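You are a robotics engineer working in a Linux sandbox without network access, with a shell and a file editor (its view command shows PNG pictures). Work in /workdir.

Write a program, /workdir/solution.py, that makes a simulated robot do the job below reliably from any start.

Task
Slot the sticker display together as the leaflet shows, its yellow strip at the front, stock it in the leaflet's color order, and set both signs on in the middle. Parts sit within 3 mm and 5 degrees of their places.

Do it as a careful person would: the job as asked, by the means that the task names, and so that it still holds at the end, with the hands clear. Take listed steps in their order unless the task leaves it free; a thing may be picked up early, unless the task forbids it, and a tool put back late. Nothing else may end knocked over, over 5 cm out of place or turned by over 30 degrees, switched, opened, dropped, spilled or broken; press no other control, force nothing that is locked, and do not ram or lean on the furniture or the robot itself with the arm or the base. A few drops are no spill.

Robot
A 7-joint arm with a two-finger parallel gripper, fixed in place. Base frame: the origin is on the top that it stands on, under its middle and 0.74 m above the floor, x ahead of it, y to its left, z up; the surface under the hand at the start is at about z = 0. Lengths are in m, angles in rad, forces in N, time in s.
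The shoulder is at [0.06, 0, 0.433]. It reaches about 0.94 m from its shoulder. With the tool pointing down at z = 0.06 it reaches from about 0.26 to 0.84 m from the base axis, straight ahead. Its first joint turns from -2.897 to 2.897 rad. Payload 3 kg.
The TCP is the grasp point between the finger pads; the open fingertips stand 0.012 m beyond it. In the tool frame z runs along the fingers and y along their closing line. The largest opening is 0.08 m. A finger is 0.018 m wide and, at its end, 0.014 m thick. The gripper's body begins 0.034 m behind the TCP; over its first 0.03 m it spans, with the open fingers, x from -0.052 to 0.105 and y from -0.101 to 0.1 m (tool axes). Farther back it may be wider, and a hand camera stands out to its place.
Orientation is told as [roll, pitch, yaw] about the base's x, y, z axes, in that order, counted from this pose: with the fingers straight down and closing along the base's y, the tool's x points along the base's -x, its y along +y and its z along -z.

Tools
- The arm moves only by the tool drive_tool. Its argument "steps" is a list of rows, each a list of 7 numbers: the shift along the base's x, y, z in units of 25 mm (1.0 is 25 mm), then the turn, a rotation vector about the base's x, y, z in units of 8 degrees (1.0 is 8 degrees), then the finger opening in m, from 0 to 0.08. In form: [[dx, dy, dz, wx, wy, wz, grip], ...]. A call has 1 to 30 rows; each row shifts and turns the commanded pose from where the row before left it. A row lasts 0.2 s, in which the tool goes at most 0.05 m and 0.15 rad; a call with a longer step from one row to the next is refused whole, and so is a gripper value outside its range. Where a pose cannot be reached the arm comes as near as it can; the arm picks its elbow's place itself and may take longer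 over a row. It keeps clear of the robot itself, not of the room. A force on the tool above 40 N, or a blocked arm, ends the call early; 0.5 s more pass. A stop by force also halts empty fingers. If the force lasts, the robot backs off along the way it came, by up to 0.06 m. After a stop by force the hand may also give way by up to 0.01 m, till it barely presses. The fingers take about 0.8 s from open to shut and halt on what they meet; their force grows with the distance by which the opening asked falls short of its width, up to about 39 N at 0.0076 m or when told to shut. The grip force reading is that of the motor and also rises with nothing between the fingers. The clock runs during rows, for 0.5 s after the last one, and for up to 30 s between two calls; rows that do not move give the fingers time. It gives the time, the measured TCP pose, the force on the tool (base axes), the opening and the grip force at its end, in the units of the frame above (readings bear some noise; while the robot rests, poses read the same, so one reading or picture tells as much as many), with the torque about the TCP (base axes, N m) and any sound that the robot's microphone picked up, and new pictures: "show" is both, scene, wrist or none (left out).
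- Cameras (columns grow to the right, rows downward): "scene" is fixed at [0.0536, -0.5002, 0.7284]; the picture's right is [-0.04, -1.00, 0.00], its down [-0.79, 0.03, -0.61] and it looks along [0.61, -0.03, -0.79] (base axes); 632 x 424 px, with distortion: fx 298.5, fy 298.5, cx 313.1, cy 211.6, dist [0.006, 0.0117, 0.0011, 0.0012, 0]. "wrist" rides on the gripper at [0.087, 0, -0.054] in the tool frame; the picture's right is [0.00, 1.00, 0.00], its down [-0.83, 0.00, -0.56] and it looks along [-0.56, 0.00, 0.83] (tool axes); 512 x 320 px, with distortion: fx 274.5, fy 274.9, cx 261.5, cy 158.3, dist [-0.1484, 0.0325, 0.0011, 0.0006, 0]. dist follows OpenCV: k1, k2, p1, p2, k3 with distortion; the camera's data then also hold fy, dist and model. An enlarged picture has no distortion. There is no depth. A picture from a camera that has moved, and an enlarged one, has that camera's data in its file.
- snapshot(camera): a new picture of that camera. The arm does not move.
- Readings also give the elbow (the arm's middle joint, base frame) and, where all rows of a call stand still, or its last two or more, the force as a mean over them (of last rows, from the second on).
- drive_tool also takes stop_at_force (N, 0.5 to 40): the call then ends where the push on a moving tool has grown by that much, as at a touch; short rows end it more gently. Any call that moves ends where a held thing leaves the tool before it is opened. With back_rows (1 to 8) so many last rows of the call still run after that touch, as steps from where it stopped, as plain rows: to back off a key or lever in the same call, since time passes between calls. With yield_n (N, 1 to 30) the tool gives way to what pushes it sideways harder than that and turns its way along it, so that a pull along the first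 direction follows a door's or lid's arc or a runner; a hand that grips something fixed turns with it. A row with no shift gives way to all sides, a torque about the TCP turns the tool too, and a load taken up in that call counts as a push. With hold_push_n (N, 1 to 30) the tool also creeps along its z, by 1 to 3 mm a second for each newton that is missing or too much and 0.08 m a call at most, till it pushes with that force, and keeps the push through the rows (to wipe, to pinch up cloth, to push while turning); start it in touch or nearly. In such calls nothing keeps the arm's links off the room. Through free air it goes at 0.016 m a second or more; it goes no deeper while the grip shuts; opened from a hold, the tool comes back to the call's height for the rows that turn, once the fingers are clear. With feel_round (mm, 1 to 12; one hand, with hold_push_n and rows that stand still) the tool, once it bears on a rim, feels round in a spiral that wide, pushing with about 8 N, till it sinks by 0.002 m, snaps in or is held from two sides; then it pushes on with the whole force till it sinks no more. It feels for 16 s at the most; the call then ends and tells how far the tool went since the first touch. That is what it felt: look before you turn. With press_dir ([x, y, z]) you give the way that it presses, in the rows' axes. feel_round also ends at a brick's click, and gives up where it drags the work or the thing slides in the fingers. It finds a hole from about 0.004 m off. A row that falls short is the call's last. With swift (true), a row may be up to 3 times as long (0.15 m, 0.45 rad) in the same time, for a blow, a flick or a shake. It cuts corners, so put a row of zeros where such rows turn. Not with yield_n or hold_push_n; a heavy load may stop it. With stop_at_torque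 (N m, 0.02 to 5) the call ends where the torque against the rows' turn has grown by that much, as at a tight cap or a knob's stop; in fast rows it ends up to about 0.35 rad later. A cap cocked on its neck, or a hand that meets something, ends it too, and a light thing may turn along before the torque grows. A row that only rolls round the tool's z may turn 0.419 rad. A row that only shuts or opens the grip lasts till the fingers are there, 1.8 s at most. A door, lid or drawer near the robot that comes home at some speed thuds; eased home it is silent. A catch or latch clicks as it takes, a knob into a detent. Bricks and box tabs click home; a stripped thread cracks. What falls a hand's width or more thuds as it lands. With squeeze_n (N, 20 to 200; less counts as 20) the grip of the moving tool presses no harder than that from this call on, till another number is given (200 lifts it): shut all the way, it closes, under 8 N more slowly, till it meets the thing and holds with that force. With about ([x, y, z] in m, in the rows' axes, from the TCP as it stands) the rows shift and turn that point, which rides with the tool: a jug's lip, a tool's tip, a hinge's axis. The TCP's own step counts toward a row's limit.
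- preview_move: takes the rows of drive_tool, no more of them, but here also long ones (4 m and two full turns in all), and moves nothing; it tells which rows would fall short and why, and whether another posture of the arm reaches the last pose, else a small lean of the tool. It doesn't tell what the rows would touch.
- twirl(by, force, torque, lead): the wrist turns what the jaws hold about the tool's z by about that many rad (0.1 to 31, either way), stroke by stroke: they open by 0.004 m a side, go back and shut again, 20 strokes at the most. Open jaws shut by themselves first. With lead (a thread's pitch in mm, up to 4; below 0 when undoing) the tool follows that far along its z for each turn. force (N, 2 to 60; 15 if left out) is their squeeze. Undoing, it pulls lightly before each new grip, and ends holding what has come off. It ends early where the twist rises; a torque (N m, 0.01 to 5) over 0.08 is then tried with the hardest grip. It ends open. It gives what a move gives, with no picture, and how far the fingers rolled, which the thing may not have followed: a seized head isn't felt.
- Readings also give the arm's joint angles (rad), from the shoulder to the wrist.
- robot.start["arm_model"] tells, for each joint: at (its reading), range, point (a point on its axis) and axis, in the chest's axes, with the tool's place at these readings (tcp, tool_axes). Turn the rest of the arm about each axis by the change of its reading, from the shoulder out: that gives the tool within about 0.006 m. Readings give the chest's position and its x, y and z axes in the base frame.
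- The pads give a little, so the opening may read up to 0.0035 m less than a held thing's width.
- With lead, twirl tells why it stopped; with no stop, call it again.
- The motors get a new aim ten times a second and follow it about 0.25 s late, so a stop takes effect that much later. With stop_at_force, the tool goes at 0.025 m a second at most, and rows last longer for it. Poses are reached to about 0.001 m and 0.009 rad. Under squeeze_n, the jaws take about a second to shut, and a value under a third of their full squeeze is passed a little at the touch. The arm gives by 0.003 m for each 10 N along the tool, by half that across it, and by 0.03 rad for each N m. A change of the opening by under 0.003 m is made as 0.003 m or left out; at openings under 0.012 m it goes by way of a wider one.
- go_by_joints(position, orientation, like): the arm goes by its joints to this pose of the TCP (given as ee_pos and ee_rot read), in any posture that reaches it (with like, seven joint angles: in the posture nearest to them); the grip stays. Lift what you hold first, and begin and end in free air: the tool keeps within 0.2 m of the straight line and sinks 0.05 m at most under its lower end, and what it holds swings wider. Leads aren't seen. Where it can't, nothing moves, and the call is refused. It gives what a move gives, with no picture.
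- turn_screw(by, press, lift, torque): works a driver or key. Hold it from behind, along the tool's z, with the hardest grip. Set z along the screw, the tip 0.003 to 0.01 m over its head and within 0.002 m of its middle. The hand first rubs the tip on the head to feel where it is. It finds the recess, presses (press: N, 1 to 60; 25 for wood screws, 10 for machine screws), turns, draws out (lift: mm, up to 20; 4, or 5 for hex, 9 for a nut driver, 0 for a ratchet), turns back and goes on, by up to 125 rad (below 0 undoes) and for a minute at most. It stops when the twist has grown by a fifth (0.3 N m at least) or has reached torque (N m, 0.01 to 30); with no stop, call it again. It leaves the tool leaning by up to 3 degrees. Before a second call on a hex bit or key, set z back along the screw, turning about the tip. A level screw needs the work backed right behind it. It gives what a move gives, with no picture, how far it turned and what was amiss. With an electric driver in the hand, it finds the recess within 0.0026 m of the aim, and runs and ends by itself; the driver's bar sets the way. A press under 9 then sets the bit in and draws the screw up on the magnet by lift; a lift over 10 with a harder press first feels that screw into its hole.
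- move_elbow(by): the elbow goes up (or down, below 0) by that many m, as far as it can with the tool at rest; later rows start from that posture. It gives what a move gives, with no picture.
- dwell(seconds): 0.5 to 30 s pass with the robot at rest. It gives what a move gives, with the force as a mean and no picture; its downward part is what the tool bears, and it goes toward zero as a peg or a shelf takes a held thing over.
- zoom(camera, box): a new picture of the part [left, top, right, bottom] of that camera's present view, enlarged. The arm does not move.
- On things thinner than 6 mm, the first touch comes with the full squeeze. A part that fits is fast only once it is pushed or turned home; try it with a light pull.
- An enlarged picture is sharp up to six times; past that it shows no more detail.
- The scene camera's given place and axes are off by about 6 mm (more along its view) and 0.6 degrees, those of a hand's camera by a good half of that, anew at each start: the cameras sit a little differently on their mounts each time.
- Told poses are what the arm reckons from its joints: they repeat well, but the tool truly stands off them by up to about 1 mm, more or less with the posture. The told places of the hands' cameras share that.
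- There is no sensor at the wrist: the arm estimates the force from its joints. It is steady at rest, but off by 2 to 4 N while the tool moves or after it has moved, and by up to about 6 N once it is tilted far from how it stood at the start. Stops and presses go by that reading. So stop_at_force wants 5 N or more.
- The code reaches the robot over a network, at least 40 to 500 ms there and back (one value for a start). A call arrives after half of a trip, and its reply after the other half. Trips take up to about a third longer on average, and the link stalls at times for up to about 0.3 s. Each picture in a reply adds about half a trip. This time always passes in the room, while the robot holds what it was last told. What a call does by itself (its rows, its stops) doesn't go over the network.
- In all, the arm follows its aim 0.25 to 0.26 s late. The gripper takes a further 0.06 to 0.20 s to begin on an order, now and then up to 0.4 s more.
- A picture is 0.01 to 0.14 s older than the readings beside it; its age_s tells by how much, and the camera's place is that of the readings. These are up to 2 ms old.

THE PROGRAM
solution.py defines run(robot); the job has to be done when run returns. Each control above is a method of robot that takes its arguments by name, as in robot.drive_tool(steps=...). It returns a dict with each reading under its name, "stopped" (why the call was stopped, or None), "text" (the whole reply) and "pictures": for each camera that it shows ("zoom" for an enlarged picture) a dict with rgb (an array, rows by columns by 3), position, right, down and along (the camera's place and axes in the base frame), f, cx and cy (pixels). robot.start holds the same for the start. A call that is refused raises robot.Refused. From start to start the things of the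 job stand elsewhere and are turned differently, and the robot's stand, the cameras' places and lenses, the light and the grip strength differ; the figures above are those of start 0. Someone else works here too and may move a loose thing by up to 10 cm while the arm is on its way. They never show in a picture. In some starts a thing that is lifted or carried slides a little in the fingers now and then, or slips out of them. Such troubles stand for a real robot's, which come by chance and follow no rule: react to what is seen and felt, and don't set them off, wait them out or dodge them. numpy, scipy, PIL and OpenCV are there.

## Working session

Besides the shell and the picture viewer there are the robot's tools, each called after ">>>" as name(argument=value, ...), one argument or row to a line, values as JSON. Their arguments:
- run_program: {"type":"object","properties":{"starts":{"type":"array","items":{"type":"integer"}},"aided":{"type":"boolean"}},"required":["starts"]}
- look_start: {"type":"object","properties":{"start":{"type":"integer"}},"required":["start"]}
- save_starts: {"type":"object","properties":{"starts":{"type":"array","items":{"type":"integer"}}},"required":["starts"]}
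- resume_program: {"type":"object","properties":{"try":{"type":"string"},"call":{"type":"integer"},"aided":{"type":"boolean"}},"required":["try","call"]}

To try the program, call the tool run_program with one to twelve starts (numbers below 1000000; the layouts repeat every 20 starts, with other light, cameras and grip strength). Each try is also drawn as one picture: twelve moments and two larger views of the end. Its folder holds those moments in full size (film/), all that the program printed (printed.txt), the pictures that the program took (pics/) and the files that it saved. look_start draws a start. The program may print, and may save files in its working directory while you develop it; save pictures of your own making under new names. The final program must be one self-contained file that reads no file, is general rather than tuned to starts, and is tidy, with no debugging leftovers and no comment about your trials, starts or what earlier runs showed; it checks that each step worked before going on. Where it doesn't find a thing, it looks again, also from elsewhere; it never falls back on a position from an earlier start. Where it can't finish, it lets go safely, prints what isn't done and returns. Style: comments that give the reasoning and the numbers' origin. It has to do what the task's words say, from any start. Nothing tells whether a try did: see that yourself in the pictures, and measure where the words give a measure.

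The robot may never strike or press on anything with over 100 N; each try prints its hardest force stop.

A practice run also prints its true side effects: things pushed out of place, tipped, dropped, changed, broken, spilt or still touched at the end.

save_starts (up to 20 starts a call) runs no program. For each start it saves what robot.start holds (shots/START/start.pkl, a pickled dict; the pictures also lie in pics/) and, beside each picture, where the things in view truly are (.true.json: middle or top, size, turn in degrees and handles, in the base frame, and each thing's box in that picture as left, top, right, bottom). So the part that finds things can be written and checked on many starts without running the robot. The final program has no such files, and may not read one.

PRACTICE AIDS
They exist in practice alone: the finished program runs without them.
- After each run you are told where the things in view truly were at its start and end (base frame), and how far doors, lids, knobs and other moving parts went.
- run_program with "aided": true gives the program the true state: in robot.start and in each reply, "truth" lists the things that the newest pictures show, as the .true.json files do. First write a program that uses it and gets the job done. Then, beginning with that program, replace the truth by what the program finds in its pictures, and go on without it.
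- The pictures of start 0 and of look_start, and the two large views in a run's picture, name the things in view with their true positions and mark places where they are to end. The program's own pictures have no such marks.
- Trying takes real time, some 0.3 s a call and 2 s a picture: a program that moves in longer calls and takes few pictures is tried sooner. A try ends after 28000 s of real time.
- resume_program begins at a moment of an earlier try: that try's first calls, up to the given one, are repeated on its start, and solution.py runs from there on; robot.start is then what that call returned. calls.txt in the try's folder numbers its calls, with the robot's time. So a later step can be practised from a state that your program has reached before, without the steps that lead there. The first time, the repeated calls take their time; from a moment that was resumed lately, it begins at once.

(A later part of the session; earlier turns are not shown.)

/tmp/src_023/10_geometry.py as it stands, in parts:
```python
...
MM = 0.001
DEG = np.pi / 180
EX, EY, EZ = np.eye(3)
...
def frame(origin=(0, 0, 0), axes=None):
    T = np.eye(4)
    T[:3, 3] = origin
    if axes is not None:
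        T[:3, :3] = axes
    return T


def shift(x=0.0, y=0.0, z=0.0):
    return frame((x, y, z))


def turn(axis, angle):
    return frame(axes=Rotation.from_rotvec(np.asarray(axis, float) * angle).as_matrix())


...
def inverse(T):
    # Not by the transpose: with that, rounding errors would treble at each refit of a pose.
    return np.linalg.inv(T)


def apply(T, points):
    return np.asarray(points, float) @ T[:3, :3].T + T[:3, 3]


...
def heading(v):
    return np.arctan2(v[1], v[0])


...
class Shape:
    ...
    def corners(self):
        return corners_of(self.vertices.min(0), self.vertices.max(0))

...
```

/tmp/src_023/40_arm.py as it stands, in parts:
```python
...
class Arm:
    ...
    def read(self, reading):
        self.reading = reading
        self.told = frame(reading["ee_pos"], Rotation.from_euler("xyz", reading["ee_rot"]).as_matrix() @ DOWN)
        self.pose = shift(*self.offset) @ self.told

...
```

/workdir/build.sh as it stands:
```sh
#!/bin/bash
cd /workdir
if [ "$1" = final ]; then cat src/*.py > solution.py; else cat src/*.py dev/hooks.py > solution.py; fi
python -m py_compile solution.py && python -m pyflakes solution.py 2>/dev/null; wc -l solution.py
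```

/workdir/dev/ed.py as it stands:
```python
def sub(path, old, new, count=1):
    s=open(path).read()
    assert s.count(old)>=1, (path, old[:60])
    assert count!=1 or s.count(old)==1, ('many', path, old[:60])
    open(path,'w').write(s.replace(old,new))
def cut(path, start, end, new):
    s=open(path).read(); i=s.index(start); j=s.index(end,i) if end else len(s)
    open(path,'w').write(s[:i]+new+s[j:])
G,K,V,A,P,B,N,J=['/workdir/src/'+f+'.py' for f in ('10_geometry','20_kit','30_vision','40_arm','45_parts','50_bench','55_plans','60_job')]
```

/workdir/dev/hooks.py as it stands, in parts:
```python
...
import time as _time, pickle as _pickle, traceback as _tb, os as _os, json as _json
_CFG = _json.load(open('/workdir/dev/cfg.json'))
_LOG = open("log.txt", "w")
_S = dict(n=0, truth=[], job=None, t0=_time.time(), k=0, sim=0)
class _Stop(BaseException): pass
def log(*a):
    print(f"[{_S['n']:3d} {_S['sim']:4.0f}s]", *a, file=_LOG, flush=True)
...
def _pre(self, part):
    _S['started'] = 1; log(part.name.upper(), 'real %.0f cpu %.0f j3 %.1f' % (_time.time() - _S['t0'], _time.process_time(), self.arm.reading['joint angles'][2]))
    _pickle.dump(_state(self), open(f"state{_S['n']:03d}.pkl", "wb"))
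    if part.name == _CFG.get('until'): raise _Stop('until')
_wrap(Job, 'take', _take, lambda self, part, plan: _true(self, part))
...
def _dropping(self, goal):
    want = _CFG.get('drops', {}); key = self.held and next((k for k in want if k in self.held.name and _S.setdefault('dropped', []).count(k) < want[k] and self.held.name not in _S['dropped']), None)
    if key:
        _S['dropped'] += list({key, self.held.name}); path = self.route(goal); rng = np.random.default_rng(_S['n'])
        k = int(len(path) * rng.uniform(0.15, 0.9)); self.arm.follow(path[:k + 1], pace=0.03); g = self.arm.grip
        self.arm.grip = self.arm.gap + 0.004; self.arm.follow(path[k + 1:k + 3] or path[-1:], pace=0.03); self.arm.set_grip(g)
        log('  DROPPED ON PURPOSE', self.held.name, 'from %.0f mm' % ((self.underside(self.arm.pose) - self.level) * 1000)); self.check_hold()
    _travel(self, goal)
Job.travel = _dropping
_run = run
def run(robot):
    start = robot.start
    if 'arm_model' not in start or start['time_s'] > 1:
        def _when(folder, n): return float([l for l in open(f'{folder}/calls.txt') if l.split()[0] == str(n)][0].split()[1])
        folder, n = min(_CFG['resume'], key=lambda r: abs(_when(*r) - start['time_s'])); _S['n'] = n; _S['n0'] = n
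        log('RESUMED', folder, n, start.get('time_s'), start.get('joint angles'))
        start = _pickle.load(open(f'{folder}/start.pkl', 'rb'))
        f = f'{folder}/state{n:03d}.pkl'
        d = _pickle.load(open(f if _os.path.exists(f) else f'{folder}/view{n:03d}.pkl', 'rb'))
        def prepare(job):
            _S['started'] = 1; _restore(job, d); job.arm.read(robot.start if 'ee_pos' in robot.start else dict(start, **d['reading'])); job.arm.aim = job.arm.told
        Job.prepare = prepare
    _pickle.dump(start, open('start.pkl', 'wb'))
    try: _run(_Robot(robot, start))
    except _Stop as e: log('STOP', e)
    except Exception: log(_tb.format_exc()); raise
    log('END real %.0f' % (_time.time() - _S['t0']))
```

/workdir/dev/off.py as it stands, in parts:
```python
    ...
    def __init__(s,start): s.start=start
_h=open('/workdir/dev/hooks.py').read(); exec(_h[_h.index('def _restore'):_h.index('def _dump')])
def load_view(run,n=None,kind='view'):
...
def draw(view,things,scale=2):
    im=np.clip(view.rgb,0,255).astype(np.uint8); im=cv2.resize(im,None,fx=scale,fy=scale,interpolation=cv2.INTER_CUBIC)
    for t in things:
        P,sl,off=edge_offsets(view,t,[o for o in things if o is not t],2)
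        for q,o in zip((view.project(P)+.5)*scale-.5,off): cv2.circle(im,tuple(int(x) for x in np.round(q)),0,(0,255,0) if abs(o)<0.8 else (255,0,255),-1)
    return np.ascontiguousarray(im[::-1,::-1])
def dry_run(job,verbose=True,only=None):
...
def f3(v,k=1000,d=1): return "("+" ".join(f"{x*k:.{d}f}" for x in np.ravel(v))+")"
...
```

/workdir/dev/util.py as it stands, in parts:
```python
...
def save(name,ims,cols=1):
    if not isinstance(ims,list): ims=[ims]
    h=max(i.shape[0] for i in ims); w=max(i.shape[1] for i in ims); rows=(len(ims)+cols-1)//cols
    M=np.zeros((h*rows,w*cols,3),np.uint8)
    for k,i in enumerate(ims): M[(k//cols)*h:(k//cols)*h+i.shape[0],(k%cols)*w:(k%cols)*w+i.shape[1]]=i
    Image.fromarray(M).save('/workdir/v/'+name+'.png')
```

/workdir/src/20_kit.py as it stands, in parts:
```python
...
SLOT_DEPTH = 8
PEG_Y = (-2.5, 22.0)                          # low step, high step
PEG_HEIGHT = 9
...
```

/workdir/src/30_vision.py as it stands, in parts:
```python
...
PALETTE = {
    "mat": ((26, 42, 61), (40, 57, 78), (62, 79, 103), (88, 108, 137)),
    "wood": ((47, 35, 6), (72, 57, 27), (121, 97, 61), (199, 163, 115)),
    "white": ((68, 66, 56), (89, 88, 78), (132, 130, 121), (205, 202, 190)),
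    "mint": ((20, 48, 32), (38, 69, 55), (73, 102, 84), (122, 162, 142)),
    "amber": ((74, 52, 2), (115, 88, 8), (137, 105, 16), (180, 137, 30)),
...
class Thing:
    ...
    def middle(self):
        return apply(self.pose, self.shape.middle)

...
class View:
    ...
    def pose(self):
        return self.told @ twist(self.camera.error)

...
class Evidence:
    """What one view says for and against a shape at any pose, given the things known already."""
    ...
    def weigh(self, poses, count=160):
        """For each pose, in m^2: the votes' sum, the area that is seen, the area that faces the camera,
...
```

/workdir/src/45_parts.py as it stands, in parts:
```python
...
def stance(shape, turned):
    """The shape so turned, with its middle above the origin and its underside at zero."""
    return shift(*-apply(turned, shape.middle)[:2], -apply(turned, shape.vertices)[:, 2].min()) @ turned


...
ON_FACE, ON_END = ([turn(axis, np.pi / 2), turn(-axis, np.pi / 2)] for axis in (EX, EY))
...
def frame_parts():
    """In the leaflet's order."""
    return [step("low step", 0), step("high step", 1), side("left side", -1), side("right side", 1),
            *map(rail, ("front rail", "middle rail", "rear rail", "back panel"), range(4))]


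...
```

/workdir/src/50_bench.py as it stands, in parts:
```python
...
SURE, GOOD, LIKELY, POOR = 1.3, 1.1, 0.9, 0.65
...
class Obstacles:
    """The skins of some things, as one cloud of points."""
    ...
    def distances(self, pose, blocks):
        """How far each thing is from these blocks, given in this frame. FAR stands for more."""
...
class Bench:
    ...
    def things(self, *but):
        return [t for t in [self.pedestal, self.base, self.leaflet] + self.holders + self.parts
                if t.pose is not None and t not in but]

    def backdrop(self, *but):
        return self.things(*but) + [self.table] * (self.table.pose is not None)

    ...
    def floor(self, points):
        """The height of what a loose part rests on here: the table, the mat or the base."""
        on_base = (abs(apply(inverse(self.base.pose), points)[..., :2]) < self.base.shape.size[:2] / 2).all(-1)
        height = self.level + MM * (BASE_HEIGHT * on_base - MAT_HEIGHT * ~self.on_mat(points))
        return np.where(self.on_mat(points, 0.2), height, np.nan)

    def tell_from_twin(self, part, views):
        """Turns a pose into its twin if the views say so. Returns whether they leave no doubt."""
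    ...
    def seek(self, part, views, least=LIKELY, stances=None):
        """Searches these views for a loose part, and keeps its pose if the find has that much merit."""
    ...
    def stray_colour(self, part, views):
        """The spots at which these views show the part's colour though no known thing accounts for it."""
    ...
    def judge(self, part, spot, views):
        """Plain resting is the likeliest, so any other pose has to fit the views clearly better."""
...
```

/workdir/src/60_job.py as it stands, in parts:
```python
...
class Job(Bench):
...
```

```bash
cd /workdir && cat > /tmp/fl.py <<'EOF'
exec(open('/workdir/dev/off.py').read().split("if __name__")[0])
import re
def state_for(run,name):
    for l in open(f'/workdir/runs/{run}/log.txt'):
        m=re.match(r'\[\s*(\d+)\s+\d+s\] '+name.upper()+' real',l)
        if m: return int(m.group(1))
def fallen(run,name,seed):
    rng=np.random.default_rng([seed,int(run[-2:]),len(name)])
    n=state_for(run,name); job,_=load_view(run,n,'state'); p=job.by[name]; p.may_lie=True
    home=p.middle.copy()
    for k in range(2000):
        s=rng.uniform(0.1,0.9); spot=home*(1-s)+job.base.middle*s+rng.normal(size=3)*(0.03+k*5e-5)
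        st=stance(p.shape,ON_FACE[rng.integers(2)])
        T=frame([*spot[:2],0])@turn(EZ,rng.uniform(0,6.28))@st
        pts=apply(T,p.shape.skin); fl=job.floor(pts)
        if not np.ptp(fl)<0.001 or fl[0]<job.level-0.001: continue
        T=shift(z=fl[0])@T
        if Obstacles(job.things(p,job.base)).distances(T,p.shape.corners[None,[0,-1]]).min()>0.002: break
    p.pose=T
    print('==',run,seed,name,f3(apply(inverse(job.base.pose),p.middle),d=0),'r %.2f'%np.linalg.norm(p.middle[:2]),'dir %.0f'%(((heading(T[:3,0])-heading(p.middle))/DEG+90)%180-90),'room %.0f'%(1000*Obstacles(job.things(p)).distances(T,p.shape.corners[None,[0,-1]]).min()))
    return job,p
def top(job,extra=()):
    im=np.full((420,820,3),60,np.uint8)
    for t in job.things()+list(extra):
        q=apply(inverse(job.base.pose),apply(t.pose,t.shape.vertices))[:,:2]*1000*[1,-1]+[400,300]
        c=PALETTE.get(t.shape.colour,[(0,0,0)])[-1]
        cv2.polylines(im,[cv2.convexHull(q.astype(np.int32))],True,c,1)
    q=apply(inverse(job.base.pose),apply(job.mat.pose,job.mat.shape.vertices))[:,:2]*1000*[1,-1]+[400,300]
    cv2.polylines(im,[cv2.convexHull(q.astype(np.int32))],True,(100,100,255),1)
    return im
if __name__=='__main__' and len(sys.argv)>3:
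  for name in sys.argv[2].split(','):
    for run in sys.argv[3:]:
        job,p=fallen(run,name,int(sys.argv[1])); dry_run(job,True,name)
EOF
(python /tmp/fl.py 1 "back panel" 023_start61 023_start63 023_start65 023_start66 023_start67 023_start69 023_start70 023_start72 > /tmp/o1 2>&1 &  python /tmp/fl.py 2 "left side,right side" 023_start61 023_start63 023_start72 023_start70 023_start66 > /tmp/o2 2>&1; wait); cut -c1-150 /tmp/o1 /tmp/o2
```

```text
== 023_start61 1 back panel (-145 48 -15) r 0.51 dir -16 room 1
   back panel |  MAT(-248 94 -15)[ 0. -1.  0.] (-30 -10 23) w 46 lean 0 0 roll 0 price 1.75 open 54 t 1.4
   back panel |  HOLDER(-102 160 71)[-1.  -0.1  0. ] (0 -13 23) w 46 lean 45 40 roll 0 price 3.10 open 63 t 0.9
   back panel |  MAT(-252 117 -18)[0. 0. 1.] (-72 0 47) w 5 lean 45 45 roll 0 price 3.45 open 24 t 0.5
   back panel |   (-12 0 42) w 5 lean 0 0 roll 0 price 0.02 open 24 t 0.1
== 023_start63 1 back panel (140 42 -15) r 0.63 dir -18 room 1
   back panel | red box MAT(317 68 -18)[0. 0. 1.] (0 0 60) w 46 lean 0 0 roll 0 price 0.23 open 59 t 2.2
   back panel | orange box MAT(-142 -83 -19)[0. 0. 1.] (0 0 60) w 46 lean 0 0 roll 0 price 0.36 open 64 t 2.1
   back panel |  HOLDER(-54 160 71)[-1.   0.1  0. ] (-30 13 23) w 46 lean 45 40 roll 0 price 3.90 open 52 t 1.0
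   back panel |  MAT(-253 116 -19)[0. 0. 1.] (-72 0 47) w 5 lean 45 45 roll 0 price 3.52 open 24 t 0.9
   back panel |   (-12 0 42) w 5 lean 0 0 roll 0 price 0.04 open 24 t 0.1
== 023_start65 1 back panel (167 22 -15) r 0.67 dir -50 room 15
   back panel | red box MAT(-133 -92 -17)[0. 0. 1.] (0 0 60) w 17 lean 0 0 roll 0 price 0.47 open 35 t 3.1
   back panel | orange box MAT(147 157 -17)[0. 0. 1.] (0 0 60) w 17 lean 0 0 roll 0 price 0.61 open 35 t 2.5
   back panel | green box MAT(57 107 -17)[0. 0. 1.] (0 0 60) w 17 lean 0 0 roll 0 price 0.52 open 35 t 1.7
   back panel |  HOLDER(-227 53 71)[ 1.  -0.1  0. ] (58 -13 23) w 46 lean 45 40 roll 0 price 3.47 open 61 t 1.2
   back panel |  MAT(-343 -62 -17)[0. 0. 1.] (72 0 47) w 5 lean 45 45 roll 0 price 3.52 open 24 t 0.6
   back panel |   (-12 0 42) w 5 lean 0 0 roll 0 price 0.06 open 24 t 0.1
== 023_start66 1 back panel (-190 93 -15) r 0.41 dir 35 room 6
   back panel |  MAT(-267 132 -15)[ 0. -1.  0.] (30 -10 23) w 46 lean 0 0 roll 0 price 1.28 open 64 t 1.2
   back panel |  HOLDER(-53 160 71)[ 1.  -0.1  0. ] (0 -13 23) w 46 lean 45 40 roll 0 price 3.04 open 59 t 0.6
   back panel |  MAT(-241 110 -18)[0. 0. 1.] (72 0 47) w 5 lean 45 45 roll 0 price 3.54 open 24 t 0.5
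   back panel |   (12 0 42) w 5 lean 0 0 roll 0 price 0.03 open 24 t 0.1
== 023_start67 1 back panel (-153 21 -15) r 0.44 dir -16 room 2
   back panel |  DUMP(-141 74 -16)[ 0. -1.  0.] (63 -10 23) w 46 lean 0 0 roll 0 price 2.19 open 55 t 1.1
   back panel |  MAT(-239 149 -16)[ 0. -1.  0.] (58 -13 23) w 46 lean 25 25 roll 0 price 2.67 open 62 t 4.0
   back panel |  HOLDER(-227 53 71)[ 1.  -0.1  0. ] (-30 -13 23) w 46 lean 45 40 roll 0 price 3.41 open 63 t 1.5
   back panel |  MAT(-142 -43 -18)[0. 0. 1.] (72 0 47) w 5 lean 45 45 roll 0 price 3.49 open 24 t 1.3
   back panel |   (12 0 42) w 5 lean 0 0 roll 0 price 0.31 open 18 t 0.1
== 023_start69 1 back panel (-158 12 -16) r 0.49 dir -18 room 7
   back panel | brown box MAT(179 27 -18)[0. 0. 1.] (0 0 60) w 17 lean 0 0 roll 0 price 0.26 open 35 t 1.2
   back panel |  HOLDER(-116 160 71)[ 1.  -0.1  0. ] (58 -13 23) w 46 lean 45 40 roll 0 price 4.19 open 52 t 0.9
   back panel |  MAT(-251 117 -18)[0. 0. 1.] (72 0 47) w 5 lean 45 45 roll 0 price 3.50 open 24 t 0.5
   back panel |   (12 0 42) w 5 lean 0 0 roll 0 price 0.04 open 24 t 0.1
== 023_start70 1 back panel (-201 96 -16) r 0.40 dir 50 room 10
   back panel |  HOLDER(-118 160 71)[-1.   0.1  0. ] (-58 13 23) w 46 lean 45 40 roll 0 price 3.55 open 64 t 1.0
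   back panel |  MAT(-239 112 -18)[0. 0. 1.] (-72 0 47) w 5 lean 45 45 roll 0 price 3.50 open 24 t 0.7
   back panel |   (-12 0 42) w 5 lean 0 0 roll 0 price 0.03 open 24 t 0.1
== 023_start72 1 back panel (-215 132 -15) r 0.36 dir -78 room 5
   back panel |  HOLDER(-53 160 72)[ 1.  -0.1  0. ] (0 -13 23) w 46 lean 45 40 roll 0 price 3.13 open 58 t 0.6
   back panel |  MAT(-243 116 -18)[0. 0. 1.] (72 0 47) w 5 lean 45 45 roll 0 price 3.60 open 24 t 0.8
   back panel |   (12 0 42) w 5 lean 0 0 roll 0 price 0.06 open 24 t 0.1
== 023_start61 2 left side (-183 117 -15) r 0.43 dir 55 room 8
   left side |  MAT(303 83 -15)[0. 1. 0.] (39 10 91) w 21 lean 0 0 roll 0 price 2.66 open 30 t 1.6
   left side | red box MAT(147 137 -18)[0. 0. 1.] (0 0 60) w 46 lean 0 0 roll 0 price 0.29 open 64 t 1.9
   left side | green box MAT(107 97 -18)[0. 0. 1.] (0 0 60) w 17 lean 15 15 roll 0 price 1.14 open 31 t 1.7
   left side | teal box MAT(-263 107 -18)[0. 0. 1.] (0 0 60) w 17 lean 30 30 roll 0 price 1.57 open 34 t 1.3
   left side | purple box MAT(-333 107 -18)[0. 0. 1.] (0 0 60) w 46 lean 0 0 roll 0 price 0.58 open 64 t 1.0
   left side |   (39 13 91) w 21 lean 45 45 roll 0 price 3.51 open 29 t 0.3
== 023_start63 2 left side (130 147 -15) r 0.55 dir -53 room 3
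   left side | header sign MAT(307 47 -18)[0. 0. 1.] (0 0 76) w 3 lean 0 0 roll 0 price 0.48 open 24 t 1.0
   left side |  DUMP(271 -108 -15)[ 0. -1.  0.] (-17 -10 27) w 54 lean 0 0 roll 0 price 1.86 open 62 t 0.8
   left side | back panel MAT(107 117 -18)[0. 0. 1.] (12 0 42) w 5 lean 0 0 roll 0 price 0.45 open 20 t 2.5
   left side | red box MAT(147 167 -18)[0. 0. 1.] (0 0 60) w 46 lean 0 0 roll 0 price 0.41 open 64 t 1.0
   left side | header sign MAT(-153 47 -18)[0. 0. 1.] (0 0 76) w 3 lean 0 0 roll 0 price 0.66 open 24 t 0.9
   left side |  MAT(207 67 -18)[0. 0. 1.] (15 -13 43) w 70 lean 45 45 roll 0 price 2.62 open 80 t 0.4
   left side |   (22 0 76) w 6 lean 0 0 roll 0 price 0.23 open 24 t 0.0
   LOOP left side
== 023_start72 2 left side (46 128 -15) r 0.50 dir -34 room 2
   FAIL left side r 0.50 (46 128 -15) t 0.8
== 023_start70 2 left side (-209 131 -15) r 0.37 dir 13 room 5
   left side |  MAT(135 128 -15)[ 0. -1.  0.] (39 -10 91) w 21 lean 0 0 roll 0 price 1.70 open 36 t 2.8
   left side | orange box MAT(341 143 -18)[0. 0. 1.] (0 0 60) w 46 lean 0 0 roll 0 price 0.42 open 64 t 1.6
   left side |  MAT(201 62 -18)[0. 0. 1.] (27 -13 67) w 46 lean 45 45 roll 0 price 2.61 open 60 t 0.4
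   left side |   (22 0 76) w 6 lean 0 0 roll 0 price 0.29 open 24 t 0.0
== 023_start66 2 left side (-194 122 -15) r 0.38 dir -7 room 10
   left side | back panel MAT(-132 -59 -18)[0. 0. 1.] (12 0 42) w 5 lean 0 0 roll 0 price 0.59 open 24 t 1.2
   left side |  MAT(149 58 -18)[0. 0. 1.] (27 -13 67) w 46 lean 45 45 roll 0 price 3.11 open 62 t 0.4
   left side |   (22 0 76) w 6 lean 0 0 roll 0 price 0.24 open 24 t 0.0
== 023_start61 2 right side (73 96 -15) r 0.61 dir 84 room 0
   FAIL right side r 0.61 (73 96 -15) t 0.5
== 023_start63 2 right side (-191 120 -15) r 0.38 dir 62 room 12
   FAIL right side r 0.38 (-191 120 -15) t 1.7
== 023_start72 2 right side (-206 126 -15) r 0.37 dir -2 room 11
   right side | back panel MAT(117 97 -18)[0. 0. 1.] (12 0 42) w 5 lean 0 0 roll 0 price 0.50 open 24 t 1.1
   right side |  MAT(-353 -14 -18)[0. 0. 1.] (15 13 43) w 70 lean 45 45 roll 0 price 3.83 open 77 t 0.8
   right side |   (22 0 76) w 6 lean 0 0 roll 0 price 0.20 open 24 t 0.0
== 023_start70 2 right side (181 46 -15) r 0.65 dir 22 room 10
   right side | orange box MAT(301 -48 -17)[0. 0. 1.] (0 0 60) w 17 lean 0 0 roll 0 price 0.43 open 35 t 4.1
   right side |  MAT(247 58 -14)[ 0. -1.  0.] (15 -10 43) w 70 lean 0 0 roll 0 price 0.85 open 80 t 1.9
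   right side |  MAT(135 128 -14)[ 0. -1.  0.] (39 -10 91) w 21 lean 0 0 roll 0 price 1.64 open 39 t 1.8
   right side |   (27 -13 67) w 46 lean 45 45 roll 0 price 2.83 open 60 t 0.1
== 023_start66 2 right side (-189 121 -15) r 0.38 dir -27 room 10
   right side |  DUMP(205 -112 -14)[0. 1. 0.] (-29 10 27) w 54 lean 0 0 roll 0 price 2.03 open 72 t 0.9
   right side | red box MAT(319 77 -17)[0. 0. 1.] (0 0 60) w 46 lean 0 0 roll 0 price 0.28 open 59 t 2.2
   right side | orange box MAT(159 88 -17)[0. 0. 1.] (0 0 60) w 46 lean 0 0 roll 0 price 0.18 open 64 t 2.5
   right side | blue box MAT(-132 -60 -17)[0. 0. 1.] (0 0 60) w 46 lean 0 0 roll 0 price 0.56 open 64 t 2.1
   right side | purple box MAT(49 109 -17)[0. 0. 1.] (0 0 60) w 46 lean 0 0 roll 0 price 0.54 open 64 t 1.3
   right side |  MAT(208 28 -17)[0. 0. 1.] (15 13 43) w 70 lean 45 45 roll 0 price 2.55 open 80 t 0.3
   right side |   (22 0 76) w 6 lean 0 0 roll 0 price 0.18 open 24 t 0.0
   LOOP right side
```

```bash
cd /workdir && grep -n -A32 "HIGH STEP" runs/023_start64/log.txt | head -60 | cut -c1-190; echo; grep -A30 "REAR RAIL" runs/022_start75/log.txt | head -44 | cut -c1-190; cat /tmp/judge.py
```

```text
9:[ 41  100s] HIGH STEP real 295 cpu 20 j3 -0.4
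10-[ 45  107s]   last look 1.88 (0.5 0.1 0.0)(0.0 0.0 -0.1)  TRUE-est (0 -1 1) tilt 0/0 yaw -0
11-[ 49  112s]   held merit 1.85 (-0.2 -0.0 0.3)(-0.0 0.0 0.1) gap 23.3  TRUE-est (0 -0 -0) tilt 1/2 yaw 0
12-[ 49  112s]   took high step (0 0 45) w 24 open 34 gap 23.3 lean 2 roll 0 price 3.26 r 0.32  TRUE-est (0 -1 1) tilt 0/0 yaw -0
13-[ 50  114s] STOPPED stopped in row 7: the held thing left the tool; the commanded pose is now the measured one | time_s: 114.2 ee_pos: [0.3134, -0.175, 0.1591] ee_rot: [0.215, -0.005, 0.8
14-[ 50  114s]   LOST high step
15-[ 50  114s] TROUBLE in move : it slipped out of the fingers
16-[ 50  114s]   RECOVER None
17:[ 52  116s] HIGH STEP real 345 cpu 22 j3 -1.1
18-[ 54  121s]   unwound [0.597, -0.223, -0.565, 2.231, -0.127, 1.105, 0.103] [0.017, -0.188, -0.017, 2.234, 0.002, 1.098, -0.002]
19-[ 56  124s]   seek high step False False 
20-[ 64  147s]   STUDIED high step False [0.83, 0.92] own 0.00 False 
21-[ 67  161s]   seek high step False False 
22-[ 75  189s]   STUDIED high step False [0.87, 0.93] own 0.00 False 
23-[ 77  192s]   seek high step False False 
24-[ 87  221s]   STUDIED high step True [0.85, 1.5] own 0.00 at (-211 179 -5) up [ 0.   -1.    0.01]  TRUE-est (0 -1 -0) tilt 90/89 yaw -0
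25-[ 87  221s]   plan high step cpu 0.1 None
26-[ 87  221s] TROUBLE in approach : there is no way to grip the high step
27-[ 87  221s]   RECOVER None
28:[ 89  224s] HIGH STEP real 611 cpu 27 j3 1.1
29-[ 92  234s]   unwound [-0.826, -0.265, 0.777, 2.225, 0.209, 1.114, -0.159] [-0.01, -0.188, 0.01, 2.234, 0.009, 1.091, -0.002]
30-[100  254s]   STUDIED high step True [0.8] own 1.64 at (-210 179 -5) up [ 0.   -1.    0.01]  TRUE-est (-0 -1 0) tilt 90/89 yaw -0
31-[100  254s]   plan high step cpu 0.1 None
32-[100  254s] TROUBLE in approach : there is no way to grip the high step
33-[100  254s]   RECOVER None
34:[102  256s] HIGH STEP real 694 cpu 28 j3 0.8
35-[110  278s]   STUDIED high step True [0.8] own 1.62 at (-211 179 -5) up [ 0.   -1.    0.01]  TRUE-est (-0 -1 -0) tilt 90/89 yaw -0
36-[110  278s]   plan high step cpu 0.1 None
37-[110  278s] TROUBLE in approach : there is no way to grip the high step
38-[110  278s]   RECOVER None
39:[112  281s] HIGH STEP real 753 cpu 29 j3 1.2
40-[115  290s]   unwound [-0.876, -0.279, 0.822, 2.225, 0.222, 1.121, -0.171] [0.009, -0.187, -0.005, 2.232, -0.005, 1.098, 0.009]
41-[123  311s]   STUDIED high step True [0.8] own 1.61 at (-211 179 -5) up [ 0.   -1.    0.01]  TRUE-est (-0 -1 -0) tilt 90/89 yaw -0
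42-[123  311s]   plan high step cpu 0.1 None
43-[123  311s] TROUBLE in approach : there is no way to grip the high step
44-[123  311s]   RECOVER None
45:[125  314s] HIGH STEP real 827 cpu 30 j3 0.8
46-[133  336s]   STUDIED high step True [0.83] own 1.68 at (-211 179 -5) up [-0.   -1.    0.01]  TRUE-est (0 -1 -0) tilt 90/89 yaw -0
47-[133  336s]   plan high step cpu 0.1 None
48-[133  336s] TROUBLE in approach : there is no way to grip the high step
49-[133  336s]   RECOVER None
50-[135  338s]   RECOVER None
51-[138  341s] END real 888

[116  264s] REAR RAIL real 826 cpu 43 j3 0.2
[123  286s]   STUDIED rear rail True [1.48, 1.33] own 1.47 at (-251 -67 -7) up [-0.  0.  1.]  TRUE-est (-0 2 0) tilt 0/0 yaw 0
[126  300s]   seek brown box False False 
[128  302s]   last look 1.88 (-0.0 0.3 -0.0)(-0.0 0.0 0.0)  TRUE-est (-1 1 0) tilt 0/0 yaw 0
[131  306s]   took rear rail (12 0 24) w 5 open 13 gap 4.3 lean 0 roll 0 price 3.74 r 0.38  TRUE-est (-1 1 0) tilt 0/0 yaw 0
[132  308s] STOPPED stopped in row 6: the held thing left the tool; the commanded pose is now the measured one | time_s: 308.0 ee_pos: [0.4103, 0.0155, 0.1031] ee_rot: [0.017, 0.005, 0.821] 
[132  308s]   LOST rear rail
[132  308s] TROUBLE in move : it slipped out of the fingers
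[132  308s]   RECOVER None
[134  311s] REAR RAIL real 939 cpu 47 j3 0.3
[136  314s]   seek rear rail True (401.6 14.6 11.0)  TRUE-est (-2 1 1) tilt 90/90 yaw -0
[144  338s]   STUDIED rear rail True [1.38, 1.44] own 1.42 at (-208 -39 -15) up [-0.  1.  0.]  TRUE-est (-1 1 1) tilt 90/90 yaw -0
[144  338s]   plan rear rail cpu 0.0 None
[144  338s] TROUBLE in approach : there is no way to grip the rear rail
[144  338s]   RECOVER None
[144  338s] STOP watchdog
[144  338s] END real 1000
exec(open('/workdir/dev/off.py').read().split("if __name__")[0])
_search=search
F=[]
def search(*a,**k):
    t=time.time(); out=_search(*a,**k); F.append((round(float(out[0]),2),round(time.time()-t,1))); return out
ims=[]
for run,name,ns in [('019_start71','teal box',(377,379,382)),('019_start71','teal box',(453,455,458)),('019_start64','red box',None),('019_start67','green box',(422,)),('019_start75','middle rail',(115,))]:
    if ns is None:
        fs=sorted(int(f[-7:-4]) for f in glob.glob(f'/workdir/runs/{run}/view*.pkl')); ns=[n for n in fs if n>=319][:3]
    job,v=load_view(run,ns[-1]); views=[load_view(run,n)[1] for n in ns]
    for w in views: w.camera=job.camera
    part=job.by[name]; old=part.pose; part.pose=None; part.last_seen=None; job.held=None
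    spots=job.stray_colour(part,views)
    if len(spots)<10: print(run,name,'no spots'); continue
    spots = spots[::1 + len(spots) // 200]
    company = np.linalg.norm(spots[:, None] - spots, axis=2) < 0.04
    spot=spots[company[company.sum(1).argmax()]].mean(0)
    F.clear(); ok=job.judge(part,spot,views)
    L=job.truth if isinstance(job.truth,list) else job.truth.get('things',[])
    key='rail' if 'rail' in name else name.split()[0]
    print(run,name,ns,ok,F,'spot',f3(spot,d=0), ok and (f3(part.middle,d=0),part.pose[2,:3].round(2)))
    for t in L:
        if key in t['name']: print('    true',t['name'],f3(t['centre'],d=0),t.get('tilt'),t.get('yaw'))
    if ok:
        for w in views:
            im=draw(w,[part],2); c=(w.size-1-w.project(part.middle))*2
            x,y=np.clip(c.astype(int)-100,0,np.array(im.shape[1::-1])-200); ims.append(im[y:y+200,x:x+200])
save('a',ims,6)
```

```bash
cd /workdir && cat > /tmp/j2.py <<'EOF'
exec(open('/workdir/dev/off.py').read().split("if __name__")[0])
_search=search
F=[]
def search(*a,**k):
    t=time.time(); out=_search(*a,**k); F.append((round(float(out[0]),2),round(time.time()-t,1))); return out
ims=[]
for run,name,first,ns in [('023_start64','high step',56,(80,83,87)),('022_start75','rear rail',136,None)]:
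    fs=sorted(int(f[-7:-4]) for f in glob.glob(f'/workdir/runs/{run}/view*.pkl'))
    if ns is None: ns=[n for n in fs if first<n<=144]
    job,v=load_view(run,first); part=job.by[name]; part.may_lie=True; part.pose=None
    F.clear(); ok=job.seek(part,[v],SURE); print(run,'first look',ok,F,ok and (f3(part.middle,d=0),part.pose[2,:3].round(2),part.in_doubt))
    ims.append(draw(v,job.things(),1)[:240,:384])
    if not ok:
        spots=job.stray_colour(part,[v]); print(len(spots)); spots = spots[::1 + len(spots) // 200]
        company = np.linalg.norm(spots[:, None] - spots, axis=2) < 0.04
        print('spot',f3(apply(inverse(job.base.pose),spots[company[company.sum(1).argmax()]].mean(0)),d=0))
    job,v=load_view(run,ns[-1]); views=[load_view(run,n)[1] for n in ns]
    for w in views: w.camera=job.camera
    part=job.by[name]; part.may_lie=True; part.pose=None; part.last_seen=None; job.held=None
    L=job.truth if isinstance(job.truth,list) else job.truth.get('things',[])
    t=[t for t in L if name.split()[1] in t['name'] and t.get('tilt',0)>45][0]; print('    true',t)
    F.clear(); ok=job.judge(part,np.array(t['centre']),views)
    print(run,name,ns,ok,F, ok and (f3(part.middle,d=0),part.pose[2,:3].round(2)),'twin',job.tell_from_twin(part,views))
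    if part.twin is not None: print([sum(Evidence(view, part.shape, job.backdrop(part)).weigh(np.array([part.pose,part.pose@part.twin]), 600)[0] for view in [w]) / (270 * MM ** 2) for w in views])
    for w in views[:3]: ims.append(cv2.resize(draw(w,[part],1),(384,240)))
    dry_run(job,True,name)
save('a',ims,4)
EOF
python /tmp/j2.py
```

```text
023_start64 first look True [(1.52, 0.5)] ('(280 -154 20)', array([-0.,  1.,  0.]), True)
    true {'name': 'high step', 'centre': [0.28, -0.154, 0.021], 'size': [0.142, 0.024, 0.048], 'yaw': 40.0, 'tilt': 90, 'foot_top_z': [0.009, 0.033]}
023_start64 high step (80, 83, 87) True [(1.5, 0.6), (1.5, 1.2)] ('(280 -153 20)', array([-0.,  1.,  0.])) twin True
   high step |  DUMP(84 78 -6)[-0.  1.  0.] (46 1 24) w 48 lean 0 0 roll 0 price 2.53 open 54 t 1.9
   high step | purple box MAT(-192 107 -17)[0. 0. 1.] (0 0 60) w 46 lean 0 0 roll 0 price 0.50 open 64 t 7.5
   high step |  MAT(224 -25 -6)[0. 1. 0.] (30 9 24) w 48 lean 0 0 roll 0 price 1.21 open 60 t 1.4
   high step |  MAT(202 91 53)[1. 0. 0.] (0 12 24) w 48 lean 45 45 roll 0 price 2.58 open 66 t 0.7
   high step |   (0 0 48) w 24 lean 50 40 roll 0 price 1.77 open 42 t 0.2
022_start75 first look True [(1.76, 0.7)] ('(402 15 11)', array([ 0.,  1., -0.]), True)
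    true {'name': 'slotted rail', 'centre': [0.4, 0.014, 0.012], 'size': [0.179, 0.005, 0.022], 'yaw': 47.0, 'tilt': 90, 'foot_top_z': [0.009, 0.014]}
022_start75 rear rail [138, 140, 144] True [(1.3, 1.1), (1.34, 1.6)] ('(401 14 11)', array([0., 1., 0.])) twin True
[array([16.90996988, 15.40130592]), array([14.56129892, 12.88991709]), array([13.60854112, 12.22284302])]
   rear rail | back panel MAT(238 7 -18)[0. 0. 1.] (-12 0 45) w 5 lean 10 10 roll 0 price 1.03 open 24 t 5.5
   rear rail |  MAT(-245 105 -15)[0. 1. 0.] (-58 10 11) w 22 lean 0 0 roll 0 price 1.81 open 37 t 4.2
   rear rail |  HOLDER(-239 -59 71)[-1.   0.1  0. ] (58 13 11) w 22 lean 45 40 roll 0 price 3.56 open 33 t 1.7
   rear rail |  MAT(-341 -64 -18)[0. 0. 1.] (-72 0 23) w 5 lean 45 45 roll 0 price 3.89 open 24 t 1.6
   rear rail |   (12 0 24) w 5 lean 0 0 roll 0 price 0.18 open 19 t 0.2
```

View /workdir/v/a.png

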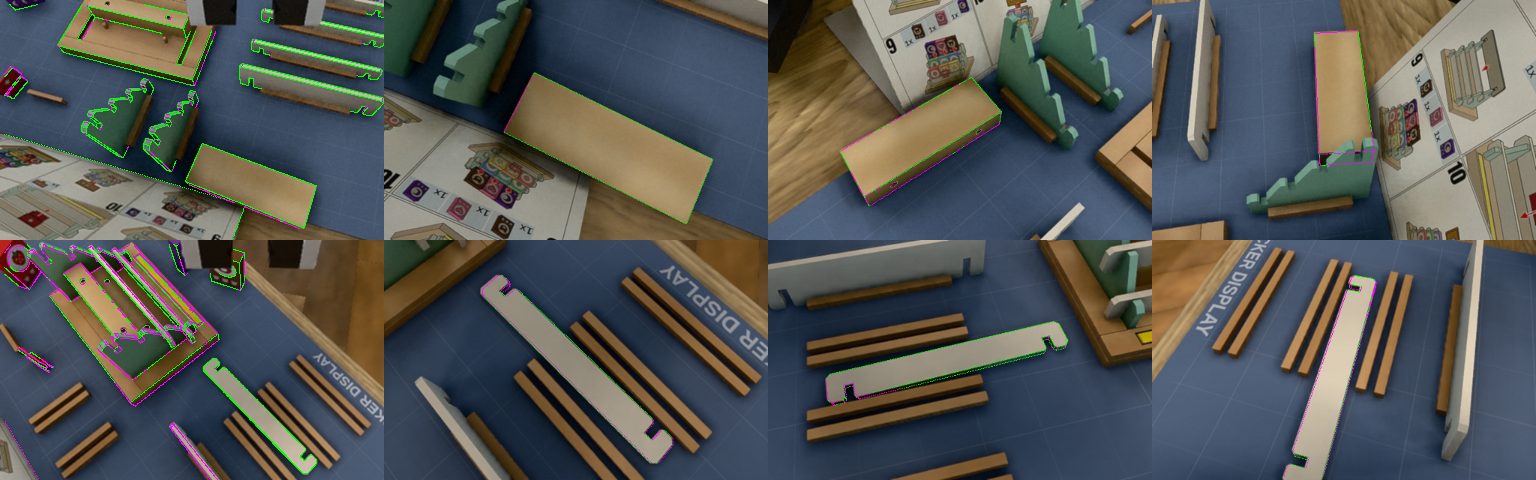

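```bash
cd /workdir && cat > /tmp/e.py <<'EOF'
exec(open('dev/ed.py').read())
H='/workdir/dev/hooks.py'
sub(H,'''_LOG = open("log.txt", "w")''','''_CFG.update(_CFG.get('per', {}).get(_os.getcwd().split('start')[-1], {}))
_LOG = open("log.txt", "w")''')
sub(H,"""    if part.name == _CFG.get('until'): raise _Stop('until')""","""    if _CFG.get('until', '-') in part.name: raise _Stop('until')""")
sub(H,"""rng.uniform(0.15, 0.9)""","""rng.uniform(*_CFG.get('where', (0.15, 0.7)))""")
sub(H,"""_run = run\n""","""_see_to = Job.see_to
Job.see_to = lambda self, part: None if _CFG.get('skip', '-') in part.name else _see_to(self, part)
_run = run\n""")
sub(H,"""    _pickle.dump(start, open('start.pkl', 'wb'))""","""    _pickle.dump(start, open('start.pkl', 'wb')); log('CFG', _os.getcwd(), _CFG.get('drops'))""")
import json
per={'64':{},'75':{}}
for s,n in zip(range(80,88),('front rail','rear rail','back panel','left side','right side','low step','high step','middle rail')): per[str(s)]={'drops':{n:1}}
per['88']={'drops':{'small':1},'until':'box'}
per['89']={'drops':{'header':1},'skip':'box','until':'-'}
json.dump({'real':4500,'scene':0,'resume':[],'until':'small','per':per},open('dev/cfg.json','w'))
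EOF
python /tmp/e.py && ./build.sh && cp -r src /tmp/src_024
```

```text
2425 solution.py
```

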